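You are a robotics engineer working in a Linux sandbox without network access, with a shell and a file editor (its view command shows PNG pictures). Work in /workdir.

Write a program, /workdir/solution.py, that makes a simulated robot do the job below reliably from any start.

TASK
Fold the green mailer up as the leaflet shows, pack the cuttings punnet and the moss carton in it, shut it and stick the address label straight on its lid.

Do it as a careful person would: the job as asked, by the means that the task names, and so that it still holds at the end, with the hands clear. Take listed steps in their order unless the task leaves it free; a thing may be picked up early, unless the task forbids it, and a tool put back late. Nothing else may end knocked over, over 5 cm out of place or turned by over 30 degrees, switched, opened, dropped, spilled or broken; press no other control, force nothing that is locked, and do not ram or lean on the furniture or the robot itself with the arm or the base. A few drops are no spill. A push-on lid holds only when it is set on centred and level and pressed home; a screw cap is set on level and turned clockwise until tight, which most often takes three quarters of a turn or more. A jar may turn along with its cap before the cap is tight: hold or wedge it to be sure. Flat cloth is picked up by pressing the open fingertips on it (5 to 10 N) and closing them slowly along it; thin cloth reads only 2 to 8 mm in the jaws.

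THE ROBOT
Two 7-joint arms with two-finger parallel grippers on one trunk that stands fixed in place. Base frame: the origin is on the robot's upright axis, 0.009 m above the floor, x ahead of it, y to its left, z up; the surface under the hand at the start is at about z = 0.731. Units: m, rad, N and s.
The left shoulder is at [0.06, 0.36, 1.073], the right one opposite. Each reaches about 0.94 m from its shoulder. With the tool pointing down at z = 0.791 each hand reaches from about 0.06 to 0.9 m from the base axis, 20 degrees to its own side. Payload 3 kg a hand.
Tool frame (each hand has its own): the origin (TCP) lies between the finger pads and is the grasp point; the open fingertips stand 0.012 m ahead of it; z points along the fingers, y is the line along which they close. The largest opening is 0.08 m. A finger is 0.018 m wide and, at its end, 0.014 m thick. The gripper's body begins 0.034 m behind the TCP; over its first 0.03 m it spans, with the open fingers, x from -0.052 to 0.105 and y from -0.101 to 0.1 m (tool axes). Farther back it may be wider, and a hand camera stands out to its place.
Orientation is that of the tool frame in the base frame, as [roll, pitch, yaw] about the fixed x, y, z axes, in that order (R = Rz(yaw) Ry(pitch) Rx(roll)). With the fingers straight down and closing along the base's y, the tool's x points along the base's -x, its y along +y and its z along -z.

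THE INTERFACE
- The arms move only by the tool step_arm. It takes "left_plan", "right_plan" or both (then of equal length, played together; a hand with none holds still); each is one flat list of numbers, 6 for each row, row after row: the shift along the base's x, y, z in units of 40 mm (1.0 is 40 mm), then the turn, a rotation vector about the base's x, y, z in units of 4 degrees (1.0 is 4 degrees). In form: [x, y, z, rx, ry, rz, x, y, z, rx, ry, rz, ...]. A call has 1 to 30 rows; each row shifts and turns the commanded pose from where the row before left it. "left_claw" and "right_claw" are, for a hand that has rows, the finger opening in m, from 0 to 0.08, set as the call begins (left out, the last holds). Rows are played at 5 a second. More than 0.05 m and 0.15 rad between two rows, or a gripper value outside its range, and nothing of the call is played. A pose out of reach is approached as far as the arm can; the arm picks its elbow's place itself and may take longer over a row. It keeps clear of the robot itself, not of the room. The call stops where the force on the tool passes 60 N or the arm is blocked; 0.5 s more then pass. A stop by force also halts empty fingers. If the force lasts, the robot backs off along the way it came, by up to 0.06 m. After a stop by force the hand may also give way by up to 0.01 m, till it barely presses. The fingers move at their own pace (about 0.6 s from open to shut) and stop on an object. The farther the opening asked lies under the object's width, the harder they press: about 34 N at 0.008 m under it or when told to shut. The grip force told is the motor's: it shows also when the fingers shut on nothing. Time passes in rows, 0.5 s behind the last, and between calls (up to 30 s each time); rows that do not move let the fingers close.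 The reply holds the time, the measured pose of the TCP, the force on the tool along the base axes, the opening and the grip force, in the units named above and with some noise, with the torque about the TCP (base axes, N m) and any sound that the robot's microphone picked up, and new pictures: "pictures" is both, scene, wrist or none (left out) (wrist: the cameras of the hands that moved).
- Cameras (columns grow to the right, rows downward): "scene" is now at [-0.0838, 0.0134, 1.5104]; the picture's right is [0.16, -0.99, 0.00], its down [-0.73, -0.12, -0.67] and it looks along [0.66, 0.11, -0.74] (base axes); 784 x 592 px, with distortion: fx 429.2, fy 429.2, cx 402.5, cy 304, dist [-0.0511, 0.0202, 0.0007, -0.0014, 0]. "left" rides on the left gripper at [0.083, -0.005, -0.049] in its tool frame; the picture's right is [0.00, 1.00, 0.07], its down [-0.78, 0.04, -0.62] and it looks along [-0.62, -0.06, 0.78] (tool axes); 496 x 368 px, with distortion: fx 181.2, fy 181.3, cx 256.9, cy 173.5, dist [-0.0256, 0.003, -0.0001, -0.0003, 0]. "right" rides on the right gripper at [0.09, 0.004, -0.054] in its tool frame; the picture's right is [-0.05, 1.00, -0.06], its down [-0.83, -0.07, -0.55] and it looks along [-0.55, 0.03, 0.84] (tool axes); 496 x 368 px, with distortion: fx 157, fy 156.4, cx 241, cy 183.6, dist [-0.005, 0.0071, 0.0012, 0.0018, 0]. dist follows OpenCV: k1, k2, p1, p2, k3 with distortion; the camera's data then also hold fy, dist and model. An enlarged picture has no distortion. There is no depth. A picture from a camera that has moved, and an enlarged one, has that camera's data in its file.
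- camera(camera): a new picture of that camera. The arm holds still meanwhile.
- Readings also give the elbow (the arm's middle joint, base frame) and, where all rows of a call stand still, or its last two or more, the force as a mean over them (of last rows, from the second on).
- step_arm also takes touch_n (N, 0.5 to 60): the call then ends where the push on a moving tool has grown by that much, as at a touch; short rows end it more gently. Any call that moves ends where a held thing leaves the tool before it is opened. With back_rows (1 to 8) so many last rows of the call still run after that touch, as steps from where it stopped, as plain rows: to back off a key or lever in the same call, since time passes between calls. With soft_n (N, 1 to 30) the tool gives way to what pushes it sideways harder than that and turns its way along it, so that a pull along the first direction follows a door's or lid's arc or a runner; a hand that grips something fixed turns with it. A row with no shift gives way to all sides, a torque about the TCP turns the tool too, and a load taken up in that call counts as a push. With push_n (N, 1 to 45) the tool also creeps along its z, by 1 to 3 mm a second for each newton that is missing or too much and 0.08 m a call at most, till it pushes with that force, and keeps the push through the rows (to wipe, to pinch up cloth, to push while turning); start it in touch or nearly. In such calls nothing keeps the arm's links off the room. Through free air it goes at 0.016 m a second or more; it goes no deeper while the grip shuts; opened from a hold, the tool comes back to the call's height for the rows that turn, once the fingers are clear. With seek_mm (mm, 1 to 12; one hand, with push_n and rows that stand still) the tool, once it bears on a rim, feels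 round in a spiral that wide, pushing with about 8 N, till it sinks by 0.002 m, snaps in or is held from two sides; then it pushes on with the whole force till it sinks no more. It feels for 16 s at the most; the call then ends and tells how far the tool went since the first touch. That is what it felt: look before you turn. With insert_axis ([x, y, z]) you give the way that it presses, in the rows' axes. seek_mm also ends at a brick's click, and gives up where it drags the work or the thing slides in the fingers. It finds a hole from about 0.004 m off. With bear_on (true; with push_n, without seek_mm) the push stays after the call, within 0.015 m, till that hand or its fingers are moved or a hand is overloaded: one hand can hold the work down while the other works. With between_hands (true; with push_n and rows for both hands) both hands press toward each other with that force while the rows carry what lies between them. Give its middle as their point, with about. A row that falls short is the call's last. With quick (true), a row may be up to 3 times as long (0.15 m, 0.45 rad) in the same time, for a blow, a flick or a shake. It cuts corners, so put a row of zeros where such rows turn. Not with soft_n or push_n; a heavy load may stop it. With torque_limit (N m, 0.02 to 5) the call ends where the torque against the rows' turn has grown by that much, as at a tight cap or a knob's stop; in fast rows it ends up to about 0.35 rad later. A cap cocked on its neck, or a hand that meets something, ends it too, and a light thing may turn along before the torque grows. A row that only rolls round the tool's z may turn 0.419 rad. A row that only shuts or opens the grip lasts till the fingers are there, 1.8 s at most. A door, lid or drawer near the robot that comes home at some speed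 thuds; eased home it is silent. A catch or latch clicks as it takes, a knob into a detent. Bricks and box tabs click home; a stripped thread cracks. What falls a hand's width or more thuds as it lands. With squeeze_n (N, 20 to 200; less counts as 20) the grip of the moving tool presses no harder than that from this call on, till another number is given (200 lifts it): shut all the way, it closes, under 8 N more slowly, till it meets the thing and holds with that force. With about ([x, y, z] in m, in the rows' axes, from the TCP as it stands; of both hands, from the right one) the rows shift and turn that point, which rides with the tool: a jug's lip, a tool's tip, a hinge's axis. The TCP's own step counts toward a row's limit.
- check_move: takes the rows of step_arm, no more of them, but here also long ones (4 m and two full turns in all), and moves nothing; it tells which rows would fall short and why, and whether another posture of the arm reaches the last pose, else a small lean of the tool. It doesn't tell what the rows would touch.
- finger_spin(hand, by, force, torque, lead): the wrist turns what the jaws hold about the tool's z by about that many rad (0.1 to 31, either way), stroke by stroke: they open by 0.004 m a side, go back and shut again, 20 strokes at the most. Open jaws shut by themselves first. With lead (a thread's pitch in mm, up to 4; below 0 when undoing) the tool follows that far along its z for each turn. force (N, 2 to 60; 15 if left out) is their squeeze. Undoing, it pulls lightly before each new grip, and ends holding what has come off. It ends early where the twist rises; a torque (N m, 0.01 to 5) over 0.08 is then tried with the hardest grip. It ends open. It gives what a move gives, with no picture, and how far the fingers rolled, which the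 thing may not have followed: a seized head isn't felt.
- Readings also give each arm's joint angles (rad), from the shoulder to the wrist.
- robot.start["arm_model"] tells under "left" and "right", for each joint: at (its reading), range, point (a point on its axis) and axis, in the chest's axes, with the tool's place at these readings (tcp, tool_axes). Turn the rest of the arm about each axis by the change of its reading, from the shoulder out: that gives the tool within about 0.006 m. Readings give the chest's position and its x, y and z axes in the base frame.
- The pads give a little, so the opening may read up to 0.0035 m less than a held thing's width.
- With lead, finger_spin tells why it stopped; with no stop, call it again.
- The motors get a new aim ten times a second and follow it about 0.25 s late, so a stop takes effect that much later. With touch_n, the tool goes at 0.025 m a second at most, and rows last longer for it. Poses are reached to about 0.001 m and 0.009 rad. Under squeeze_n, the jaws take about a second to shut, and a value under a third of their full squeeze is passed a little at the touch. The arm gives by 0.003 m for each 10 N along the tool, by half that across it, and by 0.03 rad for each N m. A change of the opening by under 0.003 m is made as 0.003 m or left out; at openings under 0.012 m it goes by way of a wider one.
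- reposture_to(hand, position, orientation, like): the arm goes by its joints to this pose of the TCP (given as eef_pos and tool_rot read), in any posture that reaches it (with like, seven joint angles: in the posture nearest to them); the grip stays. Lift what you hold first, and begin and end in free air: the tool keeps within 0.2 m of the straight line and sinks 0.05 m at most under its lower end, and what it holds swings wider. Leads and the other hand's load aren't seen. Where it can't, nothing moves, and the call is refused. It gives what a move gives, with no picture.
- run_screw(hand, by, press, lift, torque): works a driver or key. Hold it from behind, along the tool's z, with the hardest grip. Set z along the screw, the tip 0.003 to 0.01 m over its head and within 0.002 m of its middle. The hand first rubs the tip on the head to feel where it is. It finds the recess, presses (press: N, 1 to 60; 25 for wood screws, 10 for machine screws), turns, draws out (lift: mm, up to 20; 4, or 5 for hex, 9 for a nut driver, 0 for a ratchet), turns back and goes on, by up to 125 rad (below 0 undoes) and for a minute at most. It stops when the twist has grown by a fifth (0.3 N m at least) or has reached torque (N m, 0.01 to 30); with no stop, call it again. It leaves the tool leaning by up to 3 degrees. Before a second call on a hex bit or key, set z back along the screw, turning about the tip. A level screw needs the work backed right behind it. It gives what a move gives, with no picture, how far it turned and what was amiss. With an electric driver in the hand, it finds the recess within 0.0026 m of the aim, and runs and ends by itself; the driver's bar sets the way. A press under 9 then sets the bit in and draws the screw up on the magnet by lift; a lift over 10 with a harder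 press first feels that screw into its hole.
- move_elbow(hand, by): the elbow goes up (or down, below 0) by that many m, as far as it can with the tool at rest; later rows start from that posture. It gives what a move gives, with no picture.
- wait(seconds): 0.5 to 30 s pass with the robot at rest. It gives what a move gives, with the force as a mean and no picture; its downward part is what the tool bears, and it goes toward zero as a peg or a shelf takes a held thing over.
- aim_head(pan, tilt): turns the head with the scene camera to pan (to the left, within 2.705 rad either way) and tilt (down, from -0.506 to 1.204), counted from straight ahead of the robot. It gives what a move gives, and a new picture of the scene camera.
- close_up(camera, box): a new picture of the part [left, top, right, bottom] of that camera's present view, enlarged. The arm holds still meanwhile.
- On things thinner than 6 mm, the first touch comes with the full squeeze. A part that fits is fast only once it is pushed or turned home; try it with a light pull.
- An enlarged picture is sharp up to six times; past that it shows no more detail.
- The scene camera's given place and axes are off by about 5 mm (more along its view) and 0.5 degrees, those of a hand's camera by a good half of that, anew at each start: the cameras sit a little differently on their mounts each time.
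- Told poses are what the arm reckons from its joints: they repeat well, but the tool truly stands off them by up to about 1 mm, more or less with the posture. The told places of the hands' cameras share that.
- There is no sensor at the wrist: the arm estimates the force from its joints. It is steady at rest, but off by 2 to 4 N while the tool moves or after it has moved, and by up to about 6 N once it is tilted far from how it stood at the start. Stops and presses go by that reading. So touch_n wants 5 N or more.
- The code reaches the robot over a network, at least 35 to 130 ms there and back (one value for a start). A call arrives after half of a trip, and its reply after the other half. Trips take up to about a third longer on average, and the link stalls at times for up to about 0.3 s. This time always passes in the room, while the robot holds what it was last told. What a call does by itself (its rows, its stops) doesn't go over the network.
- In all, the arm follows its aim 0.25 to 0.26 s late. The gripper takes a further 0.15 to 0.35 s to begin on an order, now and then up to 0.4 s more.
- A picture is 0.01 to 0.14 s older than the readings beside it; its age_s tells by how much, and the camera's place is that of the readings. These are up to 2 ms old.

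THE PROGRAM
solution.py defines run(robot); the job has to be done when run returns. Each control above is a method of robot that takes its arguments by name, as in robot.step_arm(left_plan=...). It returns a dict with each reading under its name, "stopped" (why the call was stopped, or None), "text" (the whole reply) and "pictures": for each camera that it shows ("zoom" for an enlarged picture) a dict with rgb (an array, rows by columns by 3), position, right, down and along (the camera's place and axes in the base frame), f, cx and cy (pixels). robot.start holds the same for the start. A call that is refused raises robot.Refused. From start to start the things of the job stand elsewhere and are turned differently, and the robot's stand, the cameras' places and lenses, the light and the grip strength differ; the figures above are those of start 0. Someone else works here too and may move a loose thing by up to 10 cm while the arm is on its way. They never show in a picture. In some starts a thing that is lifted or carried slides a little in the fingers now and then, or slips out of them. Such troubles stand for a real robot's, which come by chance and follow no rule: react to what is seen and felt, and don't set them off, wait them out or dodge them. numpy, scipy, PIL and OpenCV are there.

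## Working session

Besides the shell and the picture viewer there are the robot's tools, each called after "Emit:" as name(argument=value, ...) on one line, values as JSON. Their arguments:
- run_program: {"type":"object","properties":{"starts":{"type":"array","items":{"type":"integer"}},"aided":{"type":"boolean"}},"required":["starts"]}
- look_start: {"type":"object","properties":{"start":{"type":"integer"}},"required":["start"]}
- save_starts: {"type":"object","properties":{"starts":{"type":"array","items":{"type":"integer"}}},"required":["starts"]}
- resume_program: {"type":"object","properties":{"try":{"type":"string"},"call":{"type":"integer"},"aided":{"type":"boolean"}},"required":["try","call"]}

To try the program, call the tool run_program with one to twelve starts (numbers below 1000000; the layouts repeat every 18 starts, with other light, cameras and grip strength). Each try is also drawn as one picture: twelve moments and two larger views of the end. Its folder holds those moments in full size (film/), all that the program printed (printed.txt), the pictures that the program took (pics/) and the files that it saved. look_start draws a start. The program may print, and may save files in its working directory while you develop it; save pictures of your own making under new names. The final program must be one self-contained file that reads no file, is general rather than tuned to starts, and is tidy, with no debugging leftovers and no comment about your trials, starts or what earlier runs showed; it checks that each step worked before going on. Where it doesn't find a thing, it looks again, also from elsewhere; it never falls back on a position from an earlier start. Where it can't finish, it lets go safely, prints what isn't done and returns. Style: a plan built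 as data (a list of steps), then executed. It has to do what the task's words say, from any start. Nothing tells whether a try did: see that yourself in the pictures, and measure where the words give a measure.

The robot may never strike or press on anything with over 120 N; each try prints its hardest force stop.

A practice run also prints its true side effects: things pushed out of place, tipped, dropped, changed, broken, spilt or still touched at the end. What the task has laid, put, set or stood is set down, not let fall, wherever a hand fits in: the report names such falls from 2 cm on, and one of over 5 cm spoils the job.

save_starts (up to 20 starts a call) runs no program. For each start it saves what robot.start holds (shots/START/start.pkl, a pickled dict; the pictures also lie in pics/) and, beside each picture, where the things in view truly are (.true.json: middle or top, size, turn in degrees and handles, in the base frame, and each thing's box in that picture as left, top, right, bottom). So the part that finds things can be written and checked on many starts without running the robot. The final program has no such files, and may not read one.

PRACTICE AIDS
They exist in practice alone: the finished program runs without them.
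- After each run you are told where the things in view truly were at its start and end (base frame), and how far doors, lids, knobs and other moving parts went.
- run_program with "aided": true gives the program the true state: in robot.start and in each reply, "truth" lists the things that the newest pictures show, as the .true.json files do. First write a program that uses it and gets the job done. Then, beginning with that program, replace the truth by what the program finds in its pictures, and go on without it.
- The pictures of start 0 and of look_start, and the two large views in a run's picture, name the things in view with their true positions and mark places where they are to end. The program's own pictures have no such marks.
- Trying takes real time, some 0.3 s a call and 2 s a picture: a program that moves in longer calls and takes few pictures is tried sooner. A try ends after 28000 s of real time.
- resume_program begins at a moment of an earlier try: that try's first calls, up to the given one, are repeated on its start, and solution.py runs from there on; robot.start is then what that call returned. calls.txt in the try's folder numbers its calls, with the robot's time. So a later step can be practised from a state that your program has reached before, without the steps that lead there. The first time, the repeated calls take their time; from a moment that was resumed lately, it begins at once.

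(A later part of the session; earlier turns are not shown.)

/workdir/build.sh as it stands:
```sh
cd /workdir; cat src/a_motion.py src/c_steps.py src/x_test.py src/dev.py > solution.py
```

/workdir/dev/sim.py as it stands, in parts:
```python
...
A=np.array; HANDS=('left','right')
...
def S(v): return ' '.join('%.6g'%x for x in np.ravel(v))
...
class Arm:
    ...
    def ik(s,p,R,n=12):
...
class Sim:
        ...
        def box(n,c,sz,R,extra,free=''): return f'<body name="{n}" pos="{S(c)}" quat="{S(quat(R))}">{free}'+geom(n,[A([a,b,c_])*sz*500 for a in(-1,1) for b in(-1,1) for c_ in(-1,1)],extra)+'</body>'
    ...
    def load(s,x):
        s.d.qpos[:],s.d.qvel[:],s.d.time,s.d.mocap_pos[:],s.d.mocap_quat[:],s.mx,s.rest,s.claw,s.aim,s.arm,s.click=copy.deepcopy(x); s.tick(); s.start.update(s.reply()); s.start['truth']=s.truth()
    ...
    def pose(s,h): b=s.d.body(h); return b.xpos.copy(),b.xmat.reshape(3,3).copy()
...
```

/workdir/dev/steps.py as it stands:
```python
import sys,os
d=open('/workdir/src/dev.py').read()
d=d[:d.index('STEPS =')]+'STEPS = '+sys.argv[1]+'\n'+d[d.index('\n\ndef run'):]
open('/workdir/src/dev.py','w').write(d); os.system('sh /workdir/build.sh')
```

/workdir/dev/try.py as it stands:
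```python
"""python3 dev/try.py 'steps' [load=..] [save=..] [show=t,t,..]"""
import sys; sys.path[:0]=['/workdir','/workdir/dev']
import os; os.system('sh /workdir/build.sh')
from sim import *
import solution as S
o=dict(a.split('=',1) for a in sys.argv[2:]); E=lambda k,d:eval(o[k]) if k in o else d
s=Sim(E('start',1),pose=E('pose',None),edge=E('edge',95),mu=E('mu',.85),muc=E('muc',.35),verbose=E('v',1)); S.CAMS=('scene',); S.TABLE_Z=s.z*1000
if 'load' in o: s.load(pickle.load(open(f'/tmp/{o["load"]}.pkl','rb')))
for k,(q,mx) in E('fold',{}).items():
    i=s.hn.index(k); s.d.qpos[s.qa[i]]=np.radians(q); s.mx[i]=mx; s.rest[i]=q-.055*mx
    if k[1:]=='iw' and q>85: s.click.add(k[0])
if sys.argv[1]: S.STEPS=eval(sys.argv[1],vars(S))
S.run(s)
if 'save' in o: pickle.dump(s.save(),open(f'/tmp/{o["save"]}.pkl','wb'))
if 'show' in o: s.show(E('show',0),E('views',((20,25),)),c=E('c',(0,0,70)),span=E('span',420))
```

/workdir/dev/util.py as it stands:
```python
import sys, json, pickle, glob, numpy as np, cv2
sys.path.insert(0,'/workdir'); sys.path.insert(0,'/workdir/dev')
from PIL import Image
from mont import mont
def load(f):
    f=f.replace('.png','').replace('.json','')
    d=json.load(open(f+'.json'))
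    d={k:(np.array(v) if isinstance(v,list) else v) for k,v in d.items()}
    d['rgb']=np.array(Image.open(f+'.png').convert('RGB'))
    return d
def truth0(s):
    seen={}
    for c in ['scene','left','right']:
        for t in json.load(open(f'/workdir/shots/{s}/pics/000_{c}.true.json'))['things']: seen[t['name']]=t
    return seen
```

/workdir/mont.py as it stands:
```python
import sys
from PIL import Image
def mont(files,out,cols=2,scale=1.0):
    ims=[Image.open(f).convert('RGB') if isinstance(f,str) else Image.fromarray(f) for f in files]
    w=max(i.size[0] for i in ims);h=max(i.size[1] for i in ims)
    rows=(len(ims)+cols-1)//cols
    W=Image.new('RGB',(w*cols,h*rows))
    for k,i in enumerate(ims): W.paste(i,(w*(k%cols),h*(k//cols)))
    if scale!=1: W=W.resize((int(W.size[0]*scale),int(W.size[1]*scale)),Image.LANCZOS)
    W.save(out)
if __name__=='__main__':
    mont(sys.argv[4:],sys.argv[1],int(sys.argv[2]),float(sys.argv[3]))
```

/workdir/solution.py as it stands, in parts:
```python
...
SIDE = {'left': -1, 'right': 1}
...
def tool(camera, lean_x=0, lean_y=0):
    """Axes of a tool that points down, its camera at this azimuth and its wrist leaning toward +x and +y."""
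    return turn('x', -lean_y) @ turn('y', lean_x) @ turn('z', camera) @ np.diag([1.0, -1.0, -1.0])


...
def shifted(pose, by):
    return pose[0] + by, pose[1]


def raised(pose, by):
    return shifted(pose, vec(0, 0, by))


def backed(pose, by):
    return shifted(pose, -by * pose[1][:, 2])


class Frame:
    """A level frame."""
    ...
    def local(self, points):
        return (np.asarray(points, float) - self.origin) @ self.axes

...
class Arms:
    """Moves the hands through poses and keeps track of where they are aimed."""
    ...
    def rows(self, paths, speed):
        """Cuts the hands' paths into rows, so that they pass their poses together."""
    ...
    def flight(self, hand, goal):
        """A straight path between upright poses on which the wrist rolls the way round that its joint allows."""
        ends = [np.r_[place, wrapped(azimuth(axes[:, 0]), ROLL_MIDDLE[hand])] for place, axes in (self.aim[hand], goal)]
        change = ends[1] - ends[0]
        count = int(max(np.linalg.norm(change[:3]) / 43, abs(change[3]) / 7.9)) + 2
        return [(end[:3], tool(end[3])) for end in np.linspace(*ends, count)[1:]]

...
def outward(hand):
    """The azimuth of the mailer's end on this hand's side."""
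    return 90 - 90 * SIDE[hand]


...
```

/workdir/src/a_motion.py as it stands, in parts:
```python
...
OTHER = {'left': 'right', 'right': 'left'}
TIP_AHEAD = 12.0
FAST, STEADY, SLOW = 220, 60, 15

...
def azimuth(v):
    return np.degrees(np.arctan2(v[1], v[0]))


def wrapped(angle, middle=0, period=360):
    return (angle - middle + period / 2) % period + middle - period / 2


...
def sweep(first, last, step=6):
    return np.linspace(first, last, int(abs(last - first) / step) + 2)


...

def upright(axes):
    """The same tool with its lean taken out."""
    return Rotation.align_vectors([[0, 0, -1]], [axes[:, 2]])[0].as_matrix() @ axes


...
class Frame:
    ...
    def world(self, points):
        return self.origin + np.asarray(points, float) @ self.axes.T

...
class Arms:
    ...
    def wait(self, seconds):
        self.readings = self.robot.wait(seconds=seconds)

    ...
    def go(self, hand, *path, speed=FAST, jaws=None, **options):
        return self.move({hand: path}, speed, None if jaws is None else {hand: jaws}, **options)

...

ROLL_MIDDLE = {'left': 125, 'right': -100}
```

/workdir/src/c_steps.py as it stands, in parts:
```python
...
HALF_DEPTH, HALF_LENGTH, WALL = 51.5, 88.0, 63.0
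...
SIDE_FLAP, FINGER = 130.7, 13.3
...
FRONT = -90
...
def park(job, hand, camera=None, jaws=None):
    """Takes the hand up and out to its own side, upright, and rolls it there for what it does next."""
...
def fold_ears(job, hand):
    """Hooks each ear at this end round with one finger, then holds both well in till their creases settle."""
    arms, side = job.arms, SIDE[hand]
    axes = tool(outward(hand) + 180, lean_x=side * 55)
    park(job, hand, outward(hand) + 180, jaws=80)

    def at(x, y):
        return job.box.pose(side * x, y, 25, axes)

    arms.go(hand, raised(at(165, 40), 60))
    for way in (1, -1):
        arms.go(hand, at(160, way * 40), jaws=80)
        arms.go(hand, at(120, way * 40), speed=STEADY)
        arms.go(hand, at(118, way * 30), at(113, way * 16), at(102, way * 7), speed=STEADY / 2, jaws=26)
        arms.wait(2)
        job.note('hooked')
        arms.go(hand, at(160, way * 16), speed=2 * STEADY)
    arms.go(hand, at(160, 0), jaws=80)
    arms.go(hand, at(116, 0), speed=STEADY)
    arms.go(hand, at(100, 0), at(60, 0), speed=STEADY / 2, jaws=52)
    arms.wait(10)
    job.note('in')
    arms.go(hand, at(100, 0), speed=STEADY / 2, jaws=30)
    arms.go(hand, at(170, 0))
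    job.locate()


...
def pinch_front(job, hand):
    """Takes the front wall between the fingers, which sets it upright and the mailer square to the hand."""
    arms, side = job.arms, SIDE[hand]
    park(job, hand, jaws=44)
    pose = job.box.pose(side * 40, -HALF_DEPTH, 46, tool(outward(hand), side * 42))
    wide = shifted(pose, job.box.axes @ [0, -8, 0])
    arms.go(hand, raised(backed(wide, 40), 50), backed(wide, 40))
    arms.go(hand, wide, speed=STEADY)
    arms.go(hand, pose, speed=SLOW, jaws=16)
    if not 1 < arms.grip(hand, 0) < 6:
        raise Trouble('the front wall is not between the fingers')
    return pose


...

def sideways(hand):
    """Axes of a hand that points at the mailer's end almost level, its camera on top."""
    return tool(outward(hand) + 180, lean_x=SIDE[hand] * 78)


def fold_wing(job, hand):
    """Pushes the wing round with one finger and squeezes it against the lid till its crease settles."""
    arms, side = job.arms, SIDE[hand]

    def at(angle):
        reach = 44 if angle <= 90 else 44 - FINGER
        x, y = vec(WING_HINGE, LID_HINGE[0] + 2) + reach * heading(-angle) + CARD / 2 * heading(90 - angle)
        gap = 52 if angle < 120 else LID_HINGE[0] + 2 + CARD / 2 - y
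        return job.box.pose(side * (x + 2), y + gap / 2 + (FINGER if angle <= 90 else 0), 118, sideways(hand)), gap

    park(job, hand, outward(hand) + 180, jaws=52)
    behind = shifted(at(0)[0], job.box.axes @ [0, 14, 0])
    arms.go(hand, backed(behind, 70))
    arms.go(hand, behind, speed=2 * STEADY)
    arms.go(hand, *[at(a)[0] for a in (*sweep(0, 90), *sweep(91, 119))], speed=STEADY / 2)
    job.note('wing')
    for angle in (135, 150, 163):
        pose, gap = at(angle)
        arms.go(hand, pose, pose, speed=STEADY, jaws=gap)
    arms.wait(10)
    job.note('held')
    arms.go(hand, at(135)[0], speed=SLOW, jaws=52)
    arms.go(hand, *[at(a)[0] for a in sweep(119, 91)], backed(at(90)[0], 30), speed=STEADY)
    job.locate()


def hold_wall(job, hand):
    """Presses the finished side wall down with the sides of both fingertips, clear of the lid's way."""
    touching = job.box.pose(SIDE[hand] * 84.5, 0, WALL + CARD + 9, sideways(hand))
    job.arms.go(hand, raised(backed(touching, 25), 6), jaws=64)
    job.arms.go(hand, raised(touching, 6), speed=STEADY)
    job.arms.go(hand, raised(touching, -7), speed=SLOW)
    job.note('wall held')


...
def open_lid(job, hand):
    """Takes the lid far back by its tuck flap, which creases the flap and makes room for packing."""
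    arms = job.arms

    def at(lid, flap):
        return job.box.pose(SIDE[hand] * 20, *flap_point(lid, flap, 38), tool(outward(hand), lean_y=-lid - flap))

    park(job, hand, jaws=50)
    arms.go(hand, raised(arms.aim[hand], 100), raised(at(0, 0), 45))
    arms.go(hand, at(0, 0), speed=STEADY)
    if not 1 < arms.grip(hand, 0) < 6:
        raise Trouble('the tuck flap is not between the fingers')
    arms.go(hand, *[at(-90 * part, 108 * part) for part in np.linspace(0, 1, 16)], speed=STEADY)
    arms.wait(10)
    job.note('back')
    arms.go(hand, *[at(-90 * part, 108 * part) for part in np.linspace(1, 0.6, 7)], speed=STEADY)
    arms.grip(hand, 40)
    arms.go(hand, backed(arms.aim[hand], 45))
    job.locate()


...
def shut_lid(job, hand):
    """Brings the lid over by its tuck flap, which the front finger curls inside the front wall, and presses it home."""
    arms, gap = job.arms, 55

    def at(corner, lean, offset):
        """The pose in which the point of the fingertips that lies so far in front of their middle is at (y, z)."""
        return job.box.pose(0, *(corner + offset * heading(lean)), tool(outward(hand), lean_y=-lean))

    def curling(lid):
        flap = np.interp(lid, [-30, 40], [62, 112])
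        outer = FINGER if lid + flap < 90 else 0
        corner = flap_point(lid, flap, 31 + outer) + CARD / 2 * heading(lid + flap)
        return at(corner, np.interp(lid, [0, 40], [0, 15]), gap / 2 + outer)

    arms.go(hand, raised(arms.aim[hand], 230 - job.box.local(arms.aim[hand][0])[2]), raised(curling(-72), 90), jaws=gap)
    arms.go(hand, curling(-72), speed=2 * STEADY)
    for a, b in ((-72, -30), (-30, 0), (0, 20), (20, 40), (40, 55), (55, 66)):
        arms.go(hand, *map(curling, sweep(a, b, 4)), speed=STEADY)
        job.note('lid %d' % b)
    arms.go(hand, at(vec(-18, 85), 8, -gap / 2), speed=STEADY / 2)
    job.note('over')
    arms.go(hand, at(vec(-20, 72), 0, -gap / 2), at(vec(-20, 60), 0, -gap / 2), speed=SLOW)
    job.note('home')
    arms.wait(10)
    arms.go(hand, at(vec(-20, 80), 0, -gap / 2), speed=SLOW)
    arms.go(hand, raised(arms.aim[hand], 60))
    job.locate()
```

```bash
cd /workdir && cat > dev/kin.py <<'E'
import sys,pickle; sys.path[:0]=['/workdir','/workdir/dev']
from sim import *
import solution as S
st=pickle.load(open('/workdir/shots/1/start.pkl','rb'))
def follow(hand,box,poses,cam):
    a=Arm(st['arm_model'][hand],A(st['chest position'])); arms=S.Arms(None,st)
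    path=arms.flight(hand,box.pose(S.SIDE[hand]*250,0,150,S.tool(cam)))+poses
    worst=(9,0)
    for p in arms.rows({hand:path},220)[hand]:
        p=S.backed(p,12); e=a.ik(p[0]/1000,p[1]); mg=np.minimum(a.q-a.rg[:,0],a.rg[:,1]-a.q)
        last=(round(float(mg.min() if e<.002 else -e),2),int(mg.argmin())+1); worst=min(worst,last)
    return worst,last,a
E
python3 - <<'E'
import sys; sys.path[:0]=['/workdir/dev']
from kin import *
print(np.round(st['arm_model']['right']['range'],2).tolist())
for x,y,yaw in [(430,50,-90),(560,50,-90),(490,150,-100),(490,150,-78),(560,250,-90),(430,420,-90),(480,380,-100)]:
    b=S.Frame([x,y,735],yaw); o=[]
    for hand in('right','left'):
        s=S.SIDE[hand]
        for cam,park,lean in((S.outward(hand)+180,-90-s*35,78),(S.outward(hand),S.outward(hand),72)):
            R=S.tool(cam,s*lean); w,l,a=follow(hand,b,[b.pose(s*190,105,118,R),b.pose(s*120,95,118,R),b.pose(s*48,48,118,R)],park); o.append((w,l))
    print(x,y,yaw,*o)
E
```

```text
[[-2.86, 2.86], [-1.73, 1.73], [-2.86, 2.86], [0.1, 3.04], [-2.86, 2.86], [-0.58, 3.12], [-3.65, 2.08]]
430 50 -90 ((0.32, 4), (0.72, 4)) ((0.32, 4), (0.7, 4)) ((0.23, 4), (0.62, 4)) ((0.23, 4), (0.6, 4))
560 50 -90 ((0.35, 4), (0.94, 2)) ((0.35, 4), (0.96, 2)) ((0.65, 4), (1.03, 4)) ((0.65, 4), (1.01, 4))
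490 150 -100 ((0.35, 4), (0.82, 5)) ((0.35, 4), (0.8, 7)) ((0.55, 4), (0.93, 4)) ((0.55, 4), (0.89, 4))
490 150 -78 ((0.35, 4), (0.83, 2)) ((0.35, 4), (0.82, 2)) ((0.25, 4), (0.64, 4)) ((0.25, 4), (0.62, 4))
560 250 -90 ((0.35, 4), (0.53, 2)) ((0.35, 2), (0.35, 2)) ((0.7, 4), (1.05, 2)) ((0.7, 4), (1.04, 4))
430 420 -90 ((0.05, 2), (0.05, 2)) ((0.11, 2), (0.11, 2)) ((0.5, 4), (0.97, 4)) ((0.5, 4), (0.85, 7))
480 380 -100 ((-0.03, 2), (-0.03, 2)) ((0.17, 2), (0.17, 2)) ((0.64, 2), (1.02, 2)) ((0.68, 4), (0.97, 7))
```

```bash
cd /workdir && python3 - <<'E'
s=open('src/a_motion.py').read()
s=s.replace('''def upright(axes):
    """The same tool with its lean taken out."""
    return Rotation.align_vectors([[0, 0, -1]], [axes[:, 2]])[0].as_matrix() @ axes
''','''def upright(hand, axes):
    """The same tool with its lean taken out, as far as the wrist can roll."""
    camera = azimuth(Rotation.align_vectors([[0, 0, -1]], [axes[:, 2]])[0].apply(axes[:, 0].copy()))
    return tool(ROLL_MIDDLE[hand] + np.clip(wrapped(camera - ROLL_MIDDLE[hand]), -ROLL_RANGE, ROLL_RANGE))
''')
s=s.replace("\n\nROLL_MIDDLE = {'left': 125, 'right': -100}\n","")
s=s.replace("TIP_AHEAD = 12.0\n","ROLL_MIDDLE, ROLL_RANGE = {'left': 125, 'right': -100}, 120\nTIP_AHEAD = 12.0\n")
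open('src/a_motion.py','w').write(s)
s=open('src/c_steps.py').read()
s=s.replace("park(job, hand, outward(hand) + 180, jaws=80)","park(job, hand, FRONT - side * 30, jaws=80)").replace("park(job, hand, outward(hand) + 180, jaws=52)","park(job, hand, FRONT - side * 30, jaws=52)")
open('src/c_steps.py','w').write(s)
E
time python3 dev/try.py "[(park,'left'),(pinch_front,'right'),(fold_wing,'left'),(hold_wall,'left'),(let_go_front,'right'),(fold_wing,'right'),(open_lid,'right')]" load=d save=e "fold={'riw':(90,100),'liw':(90,100),'rwt':(90,100),'lwt':(90,100),'row':(90,100),'low':(90,100)}" | sed -E 's/ [a-z]+e\/[a-z]+:[0-9]+//g'
```

```text
   [  ]
101  (484, 149, 737, -100.0, 0) bw=86 fw=86 lbe=89 lfe=90 liw=90 low=90 lwt=90 rbe=89 rfe=89 riw=90 row=90 rwt=90Traceback (most recent call last):
  File "/workdir/dev/try.py", line 13, in <module>
    S.run(s)
    ~~~~~^^^
  File "/workdir/solution.py", line 618, in run
    step(job, *args)
    ~~~~^^^^^^^^^^^^
  File "/workdir/solution.py", line 226, in park
    out = box.world([SIDE[hand] * max(SIDE[hand] * x, 250), y, max(z, 150)]), upright(arms.aim[hand][1])
                                                                              ~~~~~~~^^^^^^^^^^^^^^^^^^^
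TypeError: upright() missing 1 required positional argument: 'axes'

real	0m1.078s
user	0m0.973s
sys	0m0.131s
```

```bash
cd /workdir && sed -i 's/upright(arms.aim\[hand\]\[1\])/upright(hand, arms.aim[hand][1])/' src/c_steps.py
time python3 dev/try.py "[(park,'left'),(pinch_front,'right'),(fold_wing,'left'),(hold_wall,'left'),(let_go_front,'right'),(fold_wing,'right'),(open_lid,'right')]" load=d save=e "fold={'riw':(90,100),'liw':(90,100),'rwt':(90,100),'lwt':(90,100),'row':(90,100),'low':(90,100)}" | sed -E 's/ [a-z]+e\/[a-z]+:[0-9]+//g'
```

```text
   [  ]
101  (484, 149, 737, -100.0, 0) bw=86 fw=86 lbe=89 lfe=90 liw=90 low=90 lwt=90 rbe=89 rfe=89 riw=90 row=90 rwt=90
   [ Rf/fw:86 Rbody/rwt:7 Lf/llw:5 Rbody/rlw:2 bw/rwt:1 bw/lwt:1 Rbody/l:3 ]
124 wing (485, 148, 741, -100.8, 2) [-3, 1, 1] [4, -2, -1] bw=89 fw=88 llw=107 l=3
   [ Rf/fw:81 Lf/llw:6 Lf/l:9 ]
137 held (484, 150, 744, -100.1, 4) [-4, 1, 2] [4, -2, -1] llw=156
   [ Rf/fw:70 Lf/l:3 Lf/llw:3 Rbody/rwt:4 ]
140  (485, 151, 745, -99.9, 5) [0, 0, 0] [1, 0, 0] bw=86 llw=90 l=1
   [ Rf/fw:70 Rbody/rwt:5 Lf/low:2 ]
144 wall held (484, 150, 744, -100.0, 4) [-2, -1, 1] [1, 2, 2] 
   [ Rf/fw:40 Rbody/rwt:5 Lf/low:21 Rf/rlw:13 bw/rwt:4 bw/lwt:4 Rbody/rlw:16 rlw/rwt:4 bw/low:1 ]
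161 wing (479, 153, 743, -101.2, 4) [-21, -4, 0] [23, 3, 9] bw=91 fw=86 lfe=91 l=33 rlw=9
   [ bw/rwt:4 bw/low:5 bw/lwt:4 rlw/rwt:25 Rbody/rlw:16 Rf/rlw:19 Lf/low:30 Rf/l:24 ]
174 held (483, 155, 745, -99.0, 5) [-31, -5, -3] [32, 3, 12] lbe=92 l=23 rlw=34
   [ bw/rwt:7 bw/low:5 bw/lwt:7 Rf/l:31 rlw/rwt:30 Rbody/rlw:10 Lf/low:31 Rf/rlw:5 ]
178  (462, 145, 737, -111.1, 0) [0, 0, 0] [0, 0, 0] bw=87 lbe=90 l=12 rlw=19
   [ Lf/low:2 Rf/tf:83 rlw/rwt:5 rlw/row:2 ]
203 back (467, 143, 788, -111.1, 83) [0, 0, 0] [0, 1, 2] bw=86 l=37 rlw=15 tf=67
   [ Rf/tf:74 ]
207  (532, 118, 812, -111.3, 113) [0, 0, 0] [0, 0, 0] l=26 tf=37
real	0m35.318s
user	0m35.363s
sys	0m0.084s
```

```bash
cd /workdir && python3 - <<'E'
s=open('src/c_steps.py').read()
s=s.replace("pose = job.box.pose(side * 40, -HALF_DEPTH, 46,","pose = job.box.pose(side * 35, -HALF_DEPTH, 47,")
s=s.replace("def sideways(hand):","def sideways(hand, lean=78):").replace("lean_x=SIDE[hand] * 78)","lean_x=SIDE[hand] * lean)")
s=s.replace("""        return job.box.pose(side * (x + 2), y + gap / 2 + (FINGER if angle <= 90 else 0), 118, sideways(hand)), gap
""","""        axes = sideways(hand, np.interp(angle, [45, 120], [68, 78]))
        return job.box.pose(side * (x + 2), y + gap / 2 + (FINGER if angle <= 90 else 0), 100, axes), gap
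""")
s=s.replace("arms.go(hand, backed(behind, 70))","arms.go(hand, backed(behind, 90), backed(behind, 30))")
open('src/c_steps.py','w').write(s)
E
time python3 dev/try.py "[(park,'left'),(pinch_front,'right'),(fold_wing,'left'),(hold_wall,'left'),(let_go_front,'right'),(fold_wing,'right'),(open_lid,'right')]" load=d save=e "fold={'riw':(90,100),'liw':(90,100),'rwt':(90,100),'lwt':(90,100),'row':(90,100),'low':(90,100)}" | sed -E 's/ [a-z]+e\/[a-z]+:[0-9]+//g'
```

```text
   [  ]
101  (484, 149, 737, -100.0, 0) bw=86 fw=86 lbe=89 lfe=90 liw=90 low=90 lwt=90 rbe=89 rfe=89 riw=90 row=90 rwt=90
   [ Rf/fw:81 Lf/llw:4 Rbody/rwt:4 bw/rwt:1 bw/lwt:1 Rbody/rlw:2 Rbody/l:3 ]
124 wing (484, 148, 741, -100.7, 3) [-3, 0, 1] [3, 0, -1] bw=90 llw=109 l=3
   [ Rf/fw:85 Lf/llw:7 Lf/l:8 bw/rwt:1 bw/lwt:1 ]
137 held (484, 149, 743, -100.3, 4) [-4, 0, 3] [3, 3, 0] llw=158
   [ Rf/fw:72 Lf/l:3 Lf/llw:3 Rbody/fw:5 ]
140  (484, 150, 742, -100.0, 4) [0, 0, 0] [0, 0, 0] bw=85 llw=74 l=-0
   [ Rf/fw:78 Rbody/fw:3 Lf/low:4 ]
144 wall held (484, 146, 739, -100.1, 2) [-3, 0, 3] [3, 0, -2] fw=87
   [ Rf/fw:65 Lf/low:22 Rf/rlw:22 bw/rwt:6 bw/lwt:6 Rbody/rlw:3 llw/lwt:4 bw/low:2 rlw/rwt:10 Rf/l:5 ]
162 wing (474, 156, 739, -102.6, 2) [-23, -7, 0] [22, 7, 3] bw=91 fw=86 lfe=91 llw=79 l=17 rlw=59
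   [ bw/rwt:4 bw/low:6 bw/lwt:5 Rf/l:14 rlw/rwt:13 Rf/rlw:33 llw/lwt:3 Lf/low:37 ]
174 held (483, 158, 742, -98.1, 4) [-37, -6, 0] [39, 5, 11] lbe=92 llw=83 rlw=69
   [ bw/rwt:6 bw/low:7 bw/lwt:6 Rf/l:30 rlw/rwt:18 Rf/rlw:27 llw/lwt:3 Lf/low:41 ]
178  (463, 144, 737, -108.6, 0) [0, 0, 0] [0, 0, 0] bw=86 lbe=90 llw=84 l=8 rlw=39
   [ Rf/tf:81 Lf/low:3 rlw/rwt:10 liw/llw:2 Rbody/fw:1 ]
203 back (449, 149, 784, -108.6, 69) [0, 0, 0] [0, 1, 1] l=12 rlw=31 tf=78
   [ Rf/tf:81 Lf/low:2 bw/rwt:1 bw/lwt:1 rlw/rwt:1 ]
207  (508, 127, 788, -108.3, 86) [0, 0, 0] [0, 0, 0] l=8 tf=43
real	0m34.875s
user	0m34.788s
sys	0m0.104s
```

```bash
cd /workdir && time python3 dev/try.py "[(park,'left'),(pinch_front,'right'),(fold_wing,'left'),(hold_wall,'left'),(let_go_front,'right'),(fold_wing,'right')]" load=d v=0 "fold={'riw':(90,100),'liw':(90,100),'rwt':(90,100),'lwt':(90,100),'row':(90,100),'low':(90,100)}" "show=(136,138,139,140,144,154,155,156,157,158,159,160)" "views=((0,60),)" span=380 | tail -1
```

```text
178  (463, 144, 737, -108.6, 0) [0, 0, 0] [0, 0, 0] bw=86 lbe=90 llw=84 l=8 rlw=39
real	0m28.071s
user	0m28.037s
sys	0m0.097s
```

View /tmp/m.png

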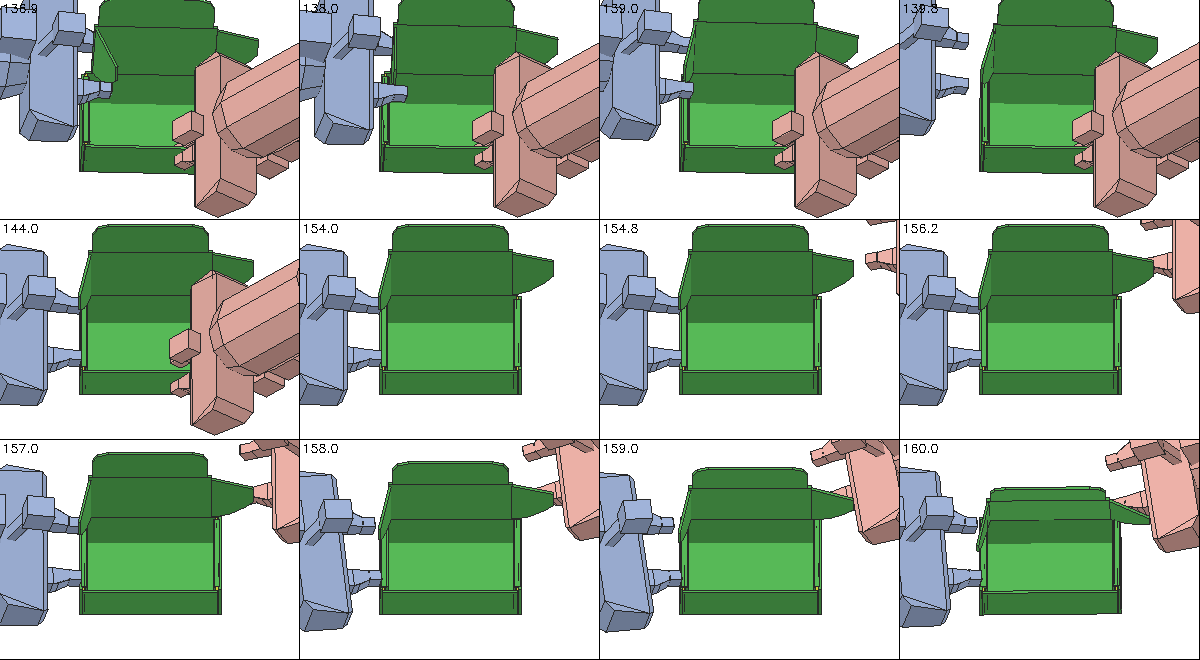

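```bash
cd /workdir && python3 - <<'E'
s=open('src/c_steps.py').read()
s=s.replace("""    for angle in (135, 150, 163):
        pose, gap = at(angle)
        arms.go(hand, pose, pose, speed=STEADY, jaws=gap)
    arms.wait(10)
    job.note('held')
    arms.go(hand, at(135)[0], speed=SLOW, jaws=52)
    arms.go(hand, *[at(a)[0] for a in sweep(119, 91)], backed(at(90)[0], 30), speed=STEADY)
""","""    for angle in (135, 150, 165, 140, 119):
        pose, gap = at(angle)
        arms.go(hand, pose, pose, speed=STEADY, jaws=gap)
        if angle > 160:
            arms.wait(10)
            job.note('held')
    arms.go(hand, backed(pose, 50), speed=STEADY)
""")
a=s.index("    touching = job.box.pose(SIDE[hand] * 84.5"); b=s.index("    job.note('wall held')")
s=s[:a]+"""    arms, side = job.arms, SIDE[hand]
    box = job.box = Frame(job.box.world([-side * 5, 0, 0]), job.box.yaw)

    def at(x, z):
        return box.pose(side * (x - 2), 0, z + 9, sideways(hand))

    arms.go(hand, at(115, 80), at(115, 50), jaws=64)
    arms.go(hand, at(93.5, 50), speed=STEADY / 2)
    arms.go(hand, at(99, 50), at(99, 72), at(84.5, 72), speed=STEADY)
    arms.go(hand, at(84.5, 58), speed=SLOW)
"""+s[b:]
s=s.replace('"""Presses the finished side wall down with the sides of both fingertips, clear of the lid\'s way."""','"""Pushes the finished side wall to a known place, then presses on its narrow top, clear of the lid\'s way."""')
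open('src/c_steps.py','w').write(s)
E
time python3 dev/try.py "[(park,'left'),(pinch_front,'right'),(fold_wing,'left'),(let_go_front,'right'),(Job.locate,),(hold_wall,'left'),(fold_wing,'right'),(open_lid,'right')]" load=d save=e "fold={'riw':(90,100),'liw':(90,100),'rwt':(90,100),'lwt':(90,100),'row':(90,100),'low':(90,100)}" | sed -E 's/ [a-z]+e\/[a-z]+:[0-9]+//g' | tail -16
```

```text
140  (484, 149, 742, -100.0, 4) [0, 0, 0] [1, 0, 0] bw=86 llw=92 l=-0
   [ Rbody/fw:1 Rf/fw:71 ]
143  (486, 148, 737, -100.1, 0) [0, 0, 0] [0, 0, 0] 
   [ Lf/low:1 Lf/lwt:18 ]
148 wall held (486, 144, 736, -100.1, 0) [1, 0, 18] [0, 0, 0] 
   [ Lf/lwt:20 Rf/rlw:5 bw/rwt:2 bw/lwt:2 ]
164 wing (486, 144, 739, -100.3, 2) [-4, 0, 19] [5, 0, 1] bw=91 l=3 rlw=112
   [ Rf/rlw:5 Lf/lwt:19 Rf/l:8 ]
176 held (487, 144, 740, -99.5, 2) [-5, 1, 19] [6, 0, 2] bw=89 l=1 rlw=158
   [ Rf/l:3 Rf/rlw:4 Lf/llw:1 Lf/lwt:20 ]
180  (486, 144, 737, -99.8, 0) [2, 0, 18] [0, 0, 0] bw=86 l=-1 rlw=92
   reposture right [ 2.1  1.6 -1.7  2.4  1.5  1.7  2.1] [ 0.3  0.1  0.3  2.5 -0.   0.6 -0.8]
   [ Lf/lwt:23 Rf/tf:91 ('r', (-0.754, 7)) ]
205 back (486, 145, 736, -100.3, 0) [-1, 0, 18] [4, 7, 3] bw=91 l=-78 tf=95
   [ Rf/tf:109 Lf/lwt:22 bw/rwt:6 bw/lwt:7 ]
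209  (486, 140, 741, -100.3, 3) [1, 0, 19] [0, 0, 0] bw=86 l=-51 tf=52
real	0m40.138s
user	0m40.139s
sys	0m0.069s
```

```bash
cd /workdir && python3 - <<'E'
s=open('src/a_motion.py').read()
s=s.replace("np.clip(wrapped(camera - ROLL_MIDDLE[hand]), -ROLL_RANGE, ROLL_RANGE))","np.clip(wrapped(camera - ROLL_MIDDLE[hand], -40 * SIDE[hand]), -ROLL_RANGE, ROLL_RANGE))")
open('src/a_motion.py','w').write(s)
E
F='s/ [a-z]+e\/[a-z]+:[0-9]+//g'
python3 dev/try.py "[(park,'left'),(pinch_front,'right'),(fold_wing,'left'),(let_go_front,'right'),(Job.locate,),(hold_wall,'left'),(fold_wing,'right'),(open_lid,'right')]" load=d save=e "fold={'riw':(90,100),'liw':(90,100),'rwt':(90,100),'lwt':(90,100),'row':(90,100),'low':(90,100)}" | sed -E "$F" | tail -5
python3 dev/try.py "[(pack,'right','cuttings punnet'),(pack,'right','moss carton')]" load=e save=f | sed -E "$F"; python3 dev/try.py "[(shut_lid,'right')]" load=f | sed -E "$F"
```

```text
180  (486, 144, 737, -99.8, 0) [2, 0, 18] [0, 0, 0] bw=86 l=-1 rlw=92
   [ Lf/lwt:23 Rf/tf:91 ]
205 back (485, 145, 736, -100.3, 0) [1, 1, 18] [2, 3, 3] bw=91 l=-77 tf=94
   [ bw/rwt:1 bw/lwt:1 Rf/tf:80 Lf/lwt:24 Rbody/tf:2 ]
209  (486, 140, 742, -100.4, 4) [1, 1, 19] [0, 0, 0] bw=86 l=-50 tf=52
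   [  ]
210  (485, 140, 742, -100.4, 3) bw=86 fw=86 lbe=89 lfe=89 liw=90 llw=92 low=89 lwt=91 l=-50 rbe=89 rfe=89 riw=90 rlw=91 row=90 rwt=90 tf=52
grip 45.6 45.6 0
   [ Lf/lwt:20 Rf/punnet:123 Rbody/l:4 ]
229 down (487, 142, 736, -100.4, 0) [3, 2, 19] [1, 0, 2] l=-79
   [ Rbody/l:3 Lf/lwt:20 Rf/punnet:65 ]
233  (486, 142, 736, -100.3, 0) [2, 0, 19] [0, 0, 0] l=-71
grip 40.7 40.599999999999994 0
   [ Lf/lwt:19 Rbody/feeder:31 Rf/carton:66 carton/punnet:2 ]
249 down (486, 143, 736, -100.3, 0) [2, 0, 18] [1, 0, 2] 
   [ Lf/lwt:20 carton/punnet:2 Rf/carton:62 Rbody/l:1 ]
253  (486, 143, 736, -100.3, 0) [-1, 0, 19] [0, 0, 0] 
   [  ]
254  (486, 143, 736, -100.3, 0) bw=86 fw=86 lbe=89 lfe=89 liw=90 llw=91 low=90 lwt=91 l=-72 rbe=89 rfe=89 riw=90 rlw=91 row=90 rwt=90 tf=52
   [ Lf/lwt:19 carton/punnet:1 ]
260 lid -30 (486, 143, 736, -100.3, 0) [1, 0, 19] [0, 0, 0] 
   [ Lf/lwt:19 carton/punnet:1 ]
262 lid 0 (486, 143, 736, -100.3, 0) [-1, 0, 19] [0, 0, 0] 
   [ Lf/lwt:19 carton/punnet:1 ]
264 lid 20 (486, 143, 736, -100.3, 0) [-1, 0, 19] [0, 0, 0] 
   [ Lf/lwt:19 carton/punnet:1 ]
266 lid 40 (486, 143, 736, -100.3, 0) [1, 0, 18] [0, 0, 0] 
   [ Lf/lwt:19 carton/punnet:1 ]
267 lid 55 (486, 143, 736, -100.3, 0) [1, 0, 18] [0, 0, 0] 
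   [ Lf/lwt:19 carton/punnet:1 ]
268 lid 66 (486, 143, 736, -100.3, 0) [-1, 0, 19] [0, 0, 0] 
   [ Lf/lwt:19 carton/punnet:1 ]
270 over (486, 143, 736, -100.3, 0) [-1, 0, 19] [0, 0, 0] 
   [ Lf/lwt:19 carton/punnet:1 ]
272 home (486, 143, 736, -100.2, 0) [-1, 0, 19] [0, 0, 0] 
   [ Lf/lwt:19 carton/punnet:1 ]
285  (486, 143, 736, -100.2, 0) [-1, 0, 19] [0, 0, 0] 
```

```bash
cd /workdir && sed -i 's/curling(-72)/curling(-88)/g; s/((-72, -30)/((-88, -30)/' src/c_steps.py; F='s/ [a-z]+e\/[a-z]+:[0-9]+//g; s/ carton\/punnet:1//; s/ Lf\/lwt:[12].//'
python3 dev/try.py "[(shut_lid,'right')]" load=f "show=(258,260,262,264,266,268,270,272)" "views=((90,5),)" c=0,30,110 span=380 | sed -E "$F"
```

```text
   [  ]
254  (486, 143, 736, -100.3, 0) bw=86 fw=86 lbe=89 lfe=89 liw=90 llw=91 low=90 lwt=91 l=-72 rbe=89 rfe=89 riw=90 rlw=91 row=90 rwt=90 tf=52
   [ Rf/tf:2 ]
260 lid -30 (487, 143, 736, -100.3, 0) [1, 0, 19] [0, 0, 0] l=-76 tf=44
   [ ]
263 lid 0 (487, 143, 736, -100.3, 0) [-1, 0, 19] [0, 0, 0] 
   [ ]
265 lid 20 (487, 143, 736, -100.3, 0) [-1, 0, 19] [0, 0, 0] 
   [ ]
266 lid 40 (487, 143, 736, -100.3, 0) [1, 0, 19] [0, 0, 0] 
   [ ]
268 lid 55 (487, 143, 736, -100.3, 0) [-1, 0, 19] [0, 0, 0] 
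   [ ]
269 lid 66 (487, 143, 736, -100.3, 0) [-1, 0, 19] [0, 0, 0] 
   [ ]
271 over (487, 143, 736, -100.3, 0) [1, 0, 18] [0, 0, 0] 
   [ ]
273 home (487, 143, 736, -100.3, 0) [1, 0, 18] [0, 0, 0] 
   [ ]
286  (487, 143, 736, -100.2, 0) [1, 0, 18] [0, 0, 0] 
```

View /tmp/m.png

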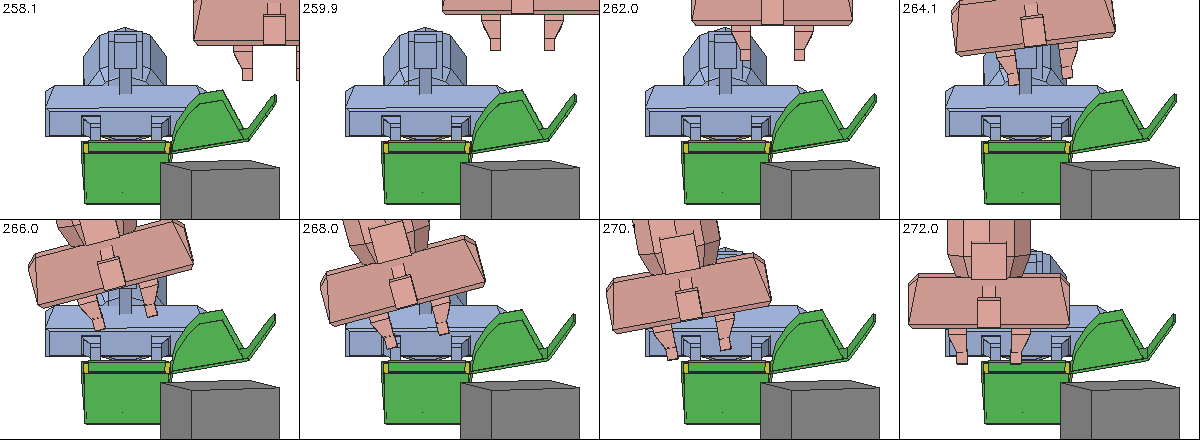

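```bash
cd /workdir && python3 - <<'E'
s=open('src/c_steps.py').read()
s=s.replace("""    arms.go(hand, raised(arms.aim[hand], 230 - job.box.local(arms.aim[hand][0])[2]), raised(curling(-88), 90), jaws=gap)
    arms.go(hand, curling(-88), speed=2 * STEADY)
    for a, b in ((-88, -30)""","""    behind = shifted(curling(-75), job.box.axes @ [0, 25, 0])
    arms.go(hand, raised(arms.aim[hand], 230 - job.box.local(arms.aim[hand][0])[2]), raised(behind, 90), jaws=gap)
    arms.go(hand, behind, speed=2 * STEADY)
    for a, b in ((-75, -30)""")
s=s.replace("108 * part","115 * part")
open('src/c_steps.py','w').write(s)
E
python3 dev/steps.py "[(pinch_front,'right'),(fold_wing,'left'),(let_go_front,'right'),(Job.locate,),(hold_wall,'left'),(fold_wing,'right'),(open_lid,'right'),(pack,'right','cuttings punnet'),(shut_lid,'right'),(park,'right'),(park,'left'),(Job.locate,)]"; grep -n "behind = shifted(curling" solution.py
```

```text
551:    behind = shifted(curling(-75), job.box.axes @ [0, 25, 0])
```

Emit:
resume_program(try="028_start1", call=323, aided=true)

```text
start 1: the program ran to its end; ended at 654 s after 147 calls; force stops 0; side effects: none; picture: runs/029_start1/film.png
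truly, at the start (base frame, m): green mailer middle [0.487, 0.145, 0.736], turned -99.0 degrees; cuttings punnet middle [0.497, -0.423, 0.746], turned -39.0 degrees; green mailer inside top [0.491, 0.144, 0.738], turned -99.0 degrees; moss carton middle [0.371, -0.183, 0.743], turned 68.0 degrees; address label middle [0.491, -0.254, 0.81], turned -81.0 degrees; label feeder middle [0.536, -0.247, 0.772], turned -81.0 degrees; mailer leaflet middle [0.689, -0.357, 0.876], turned -103.0 degrees; light switch rocker middle [0.873, 0.11, 1.188], turned to 7.0 degrees (shut -7.0, open 7.0); green mailer right inner wall middle [0.457, -0.042, 0.736], turned to -0.0 degrees (shut 90.0, open 0.0); green mailer back wall middle [0.57, 0.131, 0.736], turned to -0.0 degrees (shut 90.0, open 0.0); green mailer left back ear middle [0.585, 0.238, 0.736], turned to 0.0 degrees (shut 90.0, open 0.0); green mailer lid middle [0.65, 0.118, 0.736], turned to -0.0 degrees (shut 90.0, open 0.0); green mailer left lid wing middle [0.666, 0.217, 0.736], turned to 0.0 degrees (shut 90.0, open 0.0); green mailer right wall top middle [0.463, -0.008, 0.736], turned to -0.0 degrees (shut 90.0, open 0.0); clear pane middle [0.295, -0.527, 0.793], turned -138.0 degrees; green mailer left outer wall middle [0.507, 0.263, 0.736], turned to -0.0 degrees (shut 90.0, open 0.0)
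truly, at the end (base frame, m): green mailer middle [0.485, 0.145, 0.736], turned -97.0 degrees; moss carton middle [0.371, -0.183, 0.743], turned 68.0 degrees; address label middle [0.491, -0.254, 0.81], turned -81.0 degrees; green mailer right wall top middle [0.475, 0.06, 0.8], turned to 77.0 degrees (shut 90.0, open 0.0); green mailer left wall top middle [0.495, 0.229, 0.799], turned to 95.0 degrees (shut 90.0, open 0.0); green mailer right lid wing middle [0.472, 0.072, 0.801], turned to 97.5 degrees (shut 90.0, open 0.0); green mailer left lid wing middle [0.49, 0.218, 0.801], turned to 98.3 degrees (shut 90.0, open 0.0); green mailer left outer wall middle [0.495, 0.233, 0.768], turned to 89.6 degrees (shut 90.0, open 0.0); green mailer right outer wall middle [0.474, 0.057, 0.768], turned to 89.7 degrees (shut 90.0, open 0.0); label feeder middle [0.536, -0.247, 0.772], turned -81.0 degrees; green mailer lid middle [0.491, 0.144, 0.821], turned to 63.2 degrees (shut 90.0, open 0.0); green mailer tuck flap middle [0.441, 0.15, 0.816], turned to 104.4 degrees (shut 90.0, open 0.0); green mailer back wall middle [0.536, 0.139, 0.768], turned to 90.4 degrees (shut 90.0, open 0.0); green mailer front wall middle [0.433, 0.151, 0.767], turned to 88.4 degrees (shut 90.0, open 0.0); mailer leaflet middle [0.689, -0.357, 0.876], turned -103.0 degrees
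truly, parts that move: light switch rocker turns from -7 (shut) to 7 (open) degrees: 7 at the start, 7 to 7 on the way, 7 at the end; green mailer right inner wall turns from 90 (shut) to 0 (open) degrees: -0 at the start, -0 to 102.7 on the way, 102.2 at the end; green mailer back wall turns from 90 (shut) to 0 (open) degrees: -0 at the start, -0 to 91.2 on the way, 90.4 at the end; green mailer left back ear turns from 90 (shut) to 0 (open) degrees: 0 at the start, 0 to 89.5 on the way, 89.4 at the end; green mailer lid turns from 90 (shut) to 0 (open) degrees: -0 at the start, -88.3 to 77.5 on the way, 63.2 at the end; green mailer left lid wing turns from 90 (shut) to 0 (open) degrees: 0 at the start, 0 to 164.4 on the way, 98.3 at the end; green mailer right wall top turns from 90 (shut) to 0 (open) degrees: -0 at the start, -0 to 77 on the way, 77 at the end; green mailer left outer wall turns from 90 (shut) to 0 (open) degrees: -0 at the start, -0 to 90.3 on the way, 89.6 at the end
446  (488, 147, 736, -97.0, 0) lbe=89 lfe=89 liw=87 low=90 lwt=93 rbe=90 riw=103 row=90 rwt=76
471 wing (488, 146, 737, -98.0, 1) [-4, -3, 0] [1, 4, 4] bw=90 fw=90 llw=123
486 held (488, 146, 736, -98.0, 0) [-3, -4, 0] [1, 5, 4] llw=164
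491  (487, 147, 736, -97.0, 0) [-1, -4, 1] [0, 2, 3] llw=98
494  (487, 147, 736, -97.0, 0) [-1, -4, 1] [-1, 4, 3] 
500 wall held (486, 140, 736, -97.0, 0) [1, -3, 20] [0, 3, 2] liw=84 lwt=95 rfe=90
518 wing (484, 143, 738, -99.0, 2) [-2, -4, 20] [3, 5, 5] rlw=124
534 held (486, 143, 736, -98.0, 0) [-1, -3, 18] [1, 4, 4] rlw=164
539  (485, 143, 736, -98.0, 0) [-1, -3, 19] [0, 4, 4] rlw=98
566 back (485, 144, 736, -98.0, 0) [-2, -4, 20] [0, 4, 4] l=-88 tf=115
572  (485, 144, 736, -98.0, 0) [-2, -4, 20] [-1, 1, -1] l=-54 tf=68
grip 45.3 45.3 17.2
597 down (486, 144, 736, -98.0, 0) [-2, -4, 22] [0, 1, 2] l=-82
602  (486, 144, 736, -98.0, 0) [-2, -3, 21] [0, 0, 1] bw=88 fw=88 l=-54
610 lid -30 (486, 144, 736, -98.0, 0) [-2, -3, 22] [0, 1, 0] bw=90 l=-33
613 lid 0 (486, 144, 736, -98.0, 0) [-2, -3, 22] [1, 1, 2] llw=103 l=-5 tf=87
616 lid 20 (486, 144, 736, -98.0, 0) [-2, -3, 21] [0, 1, 2] bw=88 l=16 tf=98
618 lid 40 (486, 144, 736, -98.0, 0) [-2, -3, 22] [-1, 1, 3] l=29 tf=110
620 lid 55 (486, 144, 736, -98.0, 0) [-3, -3, 21] [-2, 2, 8] bw=86 llw=111 l=46 tf=108
622 lid 66 (486, 144, 736, -98.0, 0) [-2, -3, 22] [-1, 0, 3] bw=88 llw=98 l=62
624 over (485, 144, 736, -98.0, 0) [-3, -4, 22] [-1, 4, 3] bw=91 llw=105 l=72 tf=102
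627 home (486, 145, 736, -98.0, 0) [-5, -1, 18] [11, -5, 35] llw=132 l=77 tf=99
641  (486, 145, 736, -98.0, 0) [-5, -3, 20] [0, 0, 1] 
652  (485, 145, 736, -97.0, 0) [0, -2, 0] [0, 0, 0] llw=98 l=63 tf=104
```

```bash
cd /workdir
ls runs/029_start1/pics | grep png | tail -20 | tr '\n' ' '; grep -n " 60[0-9]\.\| 59[89]\." runs/029_start1/calls.txt
```

```text
487_left.png 488_right.png 490_scene.png 491_left.png 492_right.png 494_scene.png 495_left.png 496_right.png 498_scene.png 499_left.png 500_right.png 502_scene.png 503_left.png 504_right.png 508_scene.png 509_left.png 510_right.png 515_scene.png 516_left.png 517_right.png 417:417 598.9 s step_arm
418:418 600.7 s step_arm
419:419 602.1 s step_arm
420:420 602.2 s camera
421:421 602.5 s camera
422:422 602.6 s camera
423:423 605.4 s step_arm
424:424 606.8 s step_arm
```

```bash
cd /workdir && python3 mont.py /tmp/m.png 3 0.8 runs/029_start1/pics/{491_left,499_left,503_left,492_right,504_right}.png runs/029_start1/pics/515_scene.png
```

```text
(no output)
```

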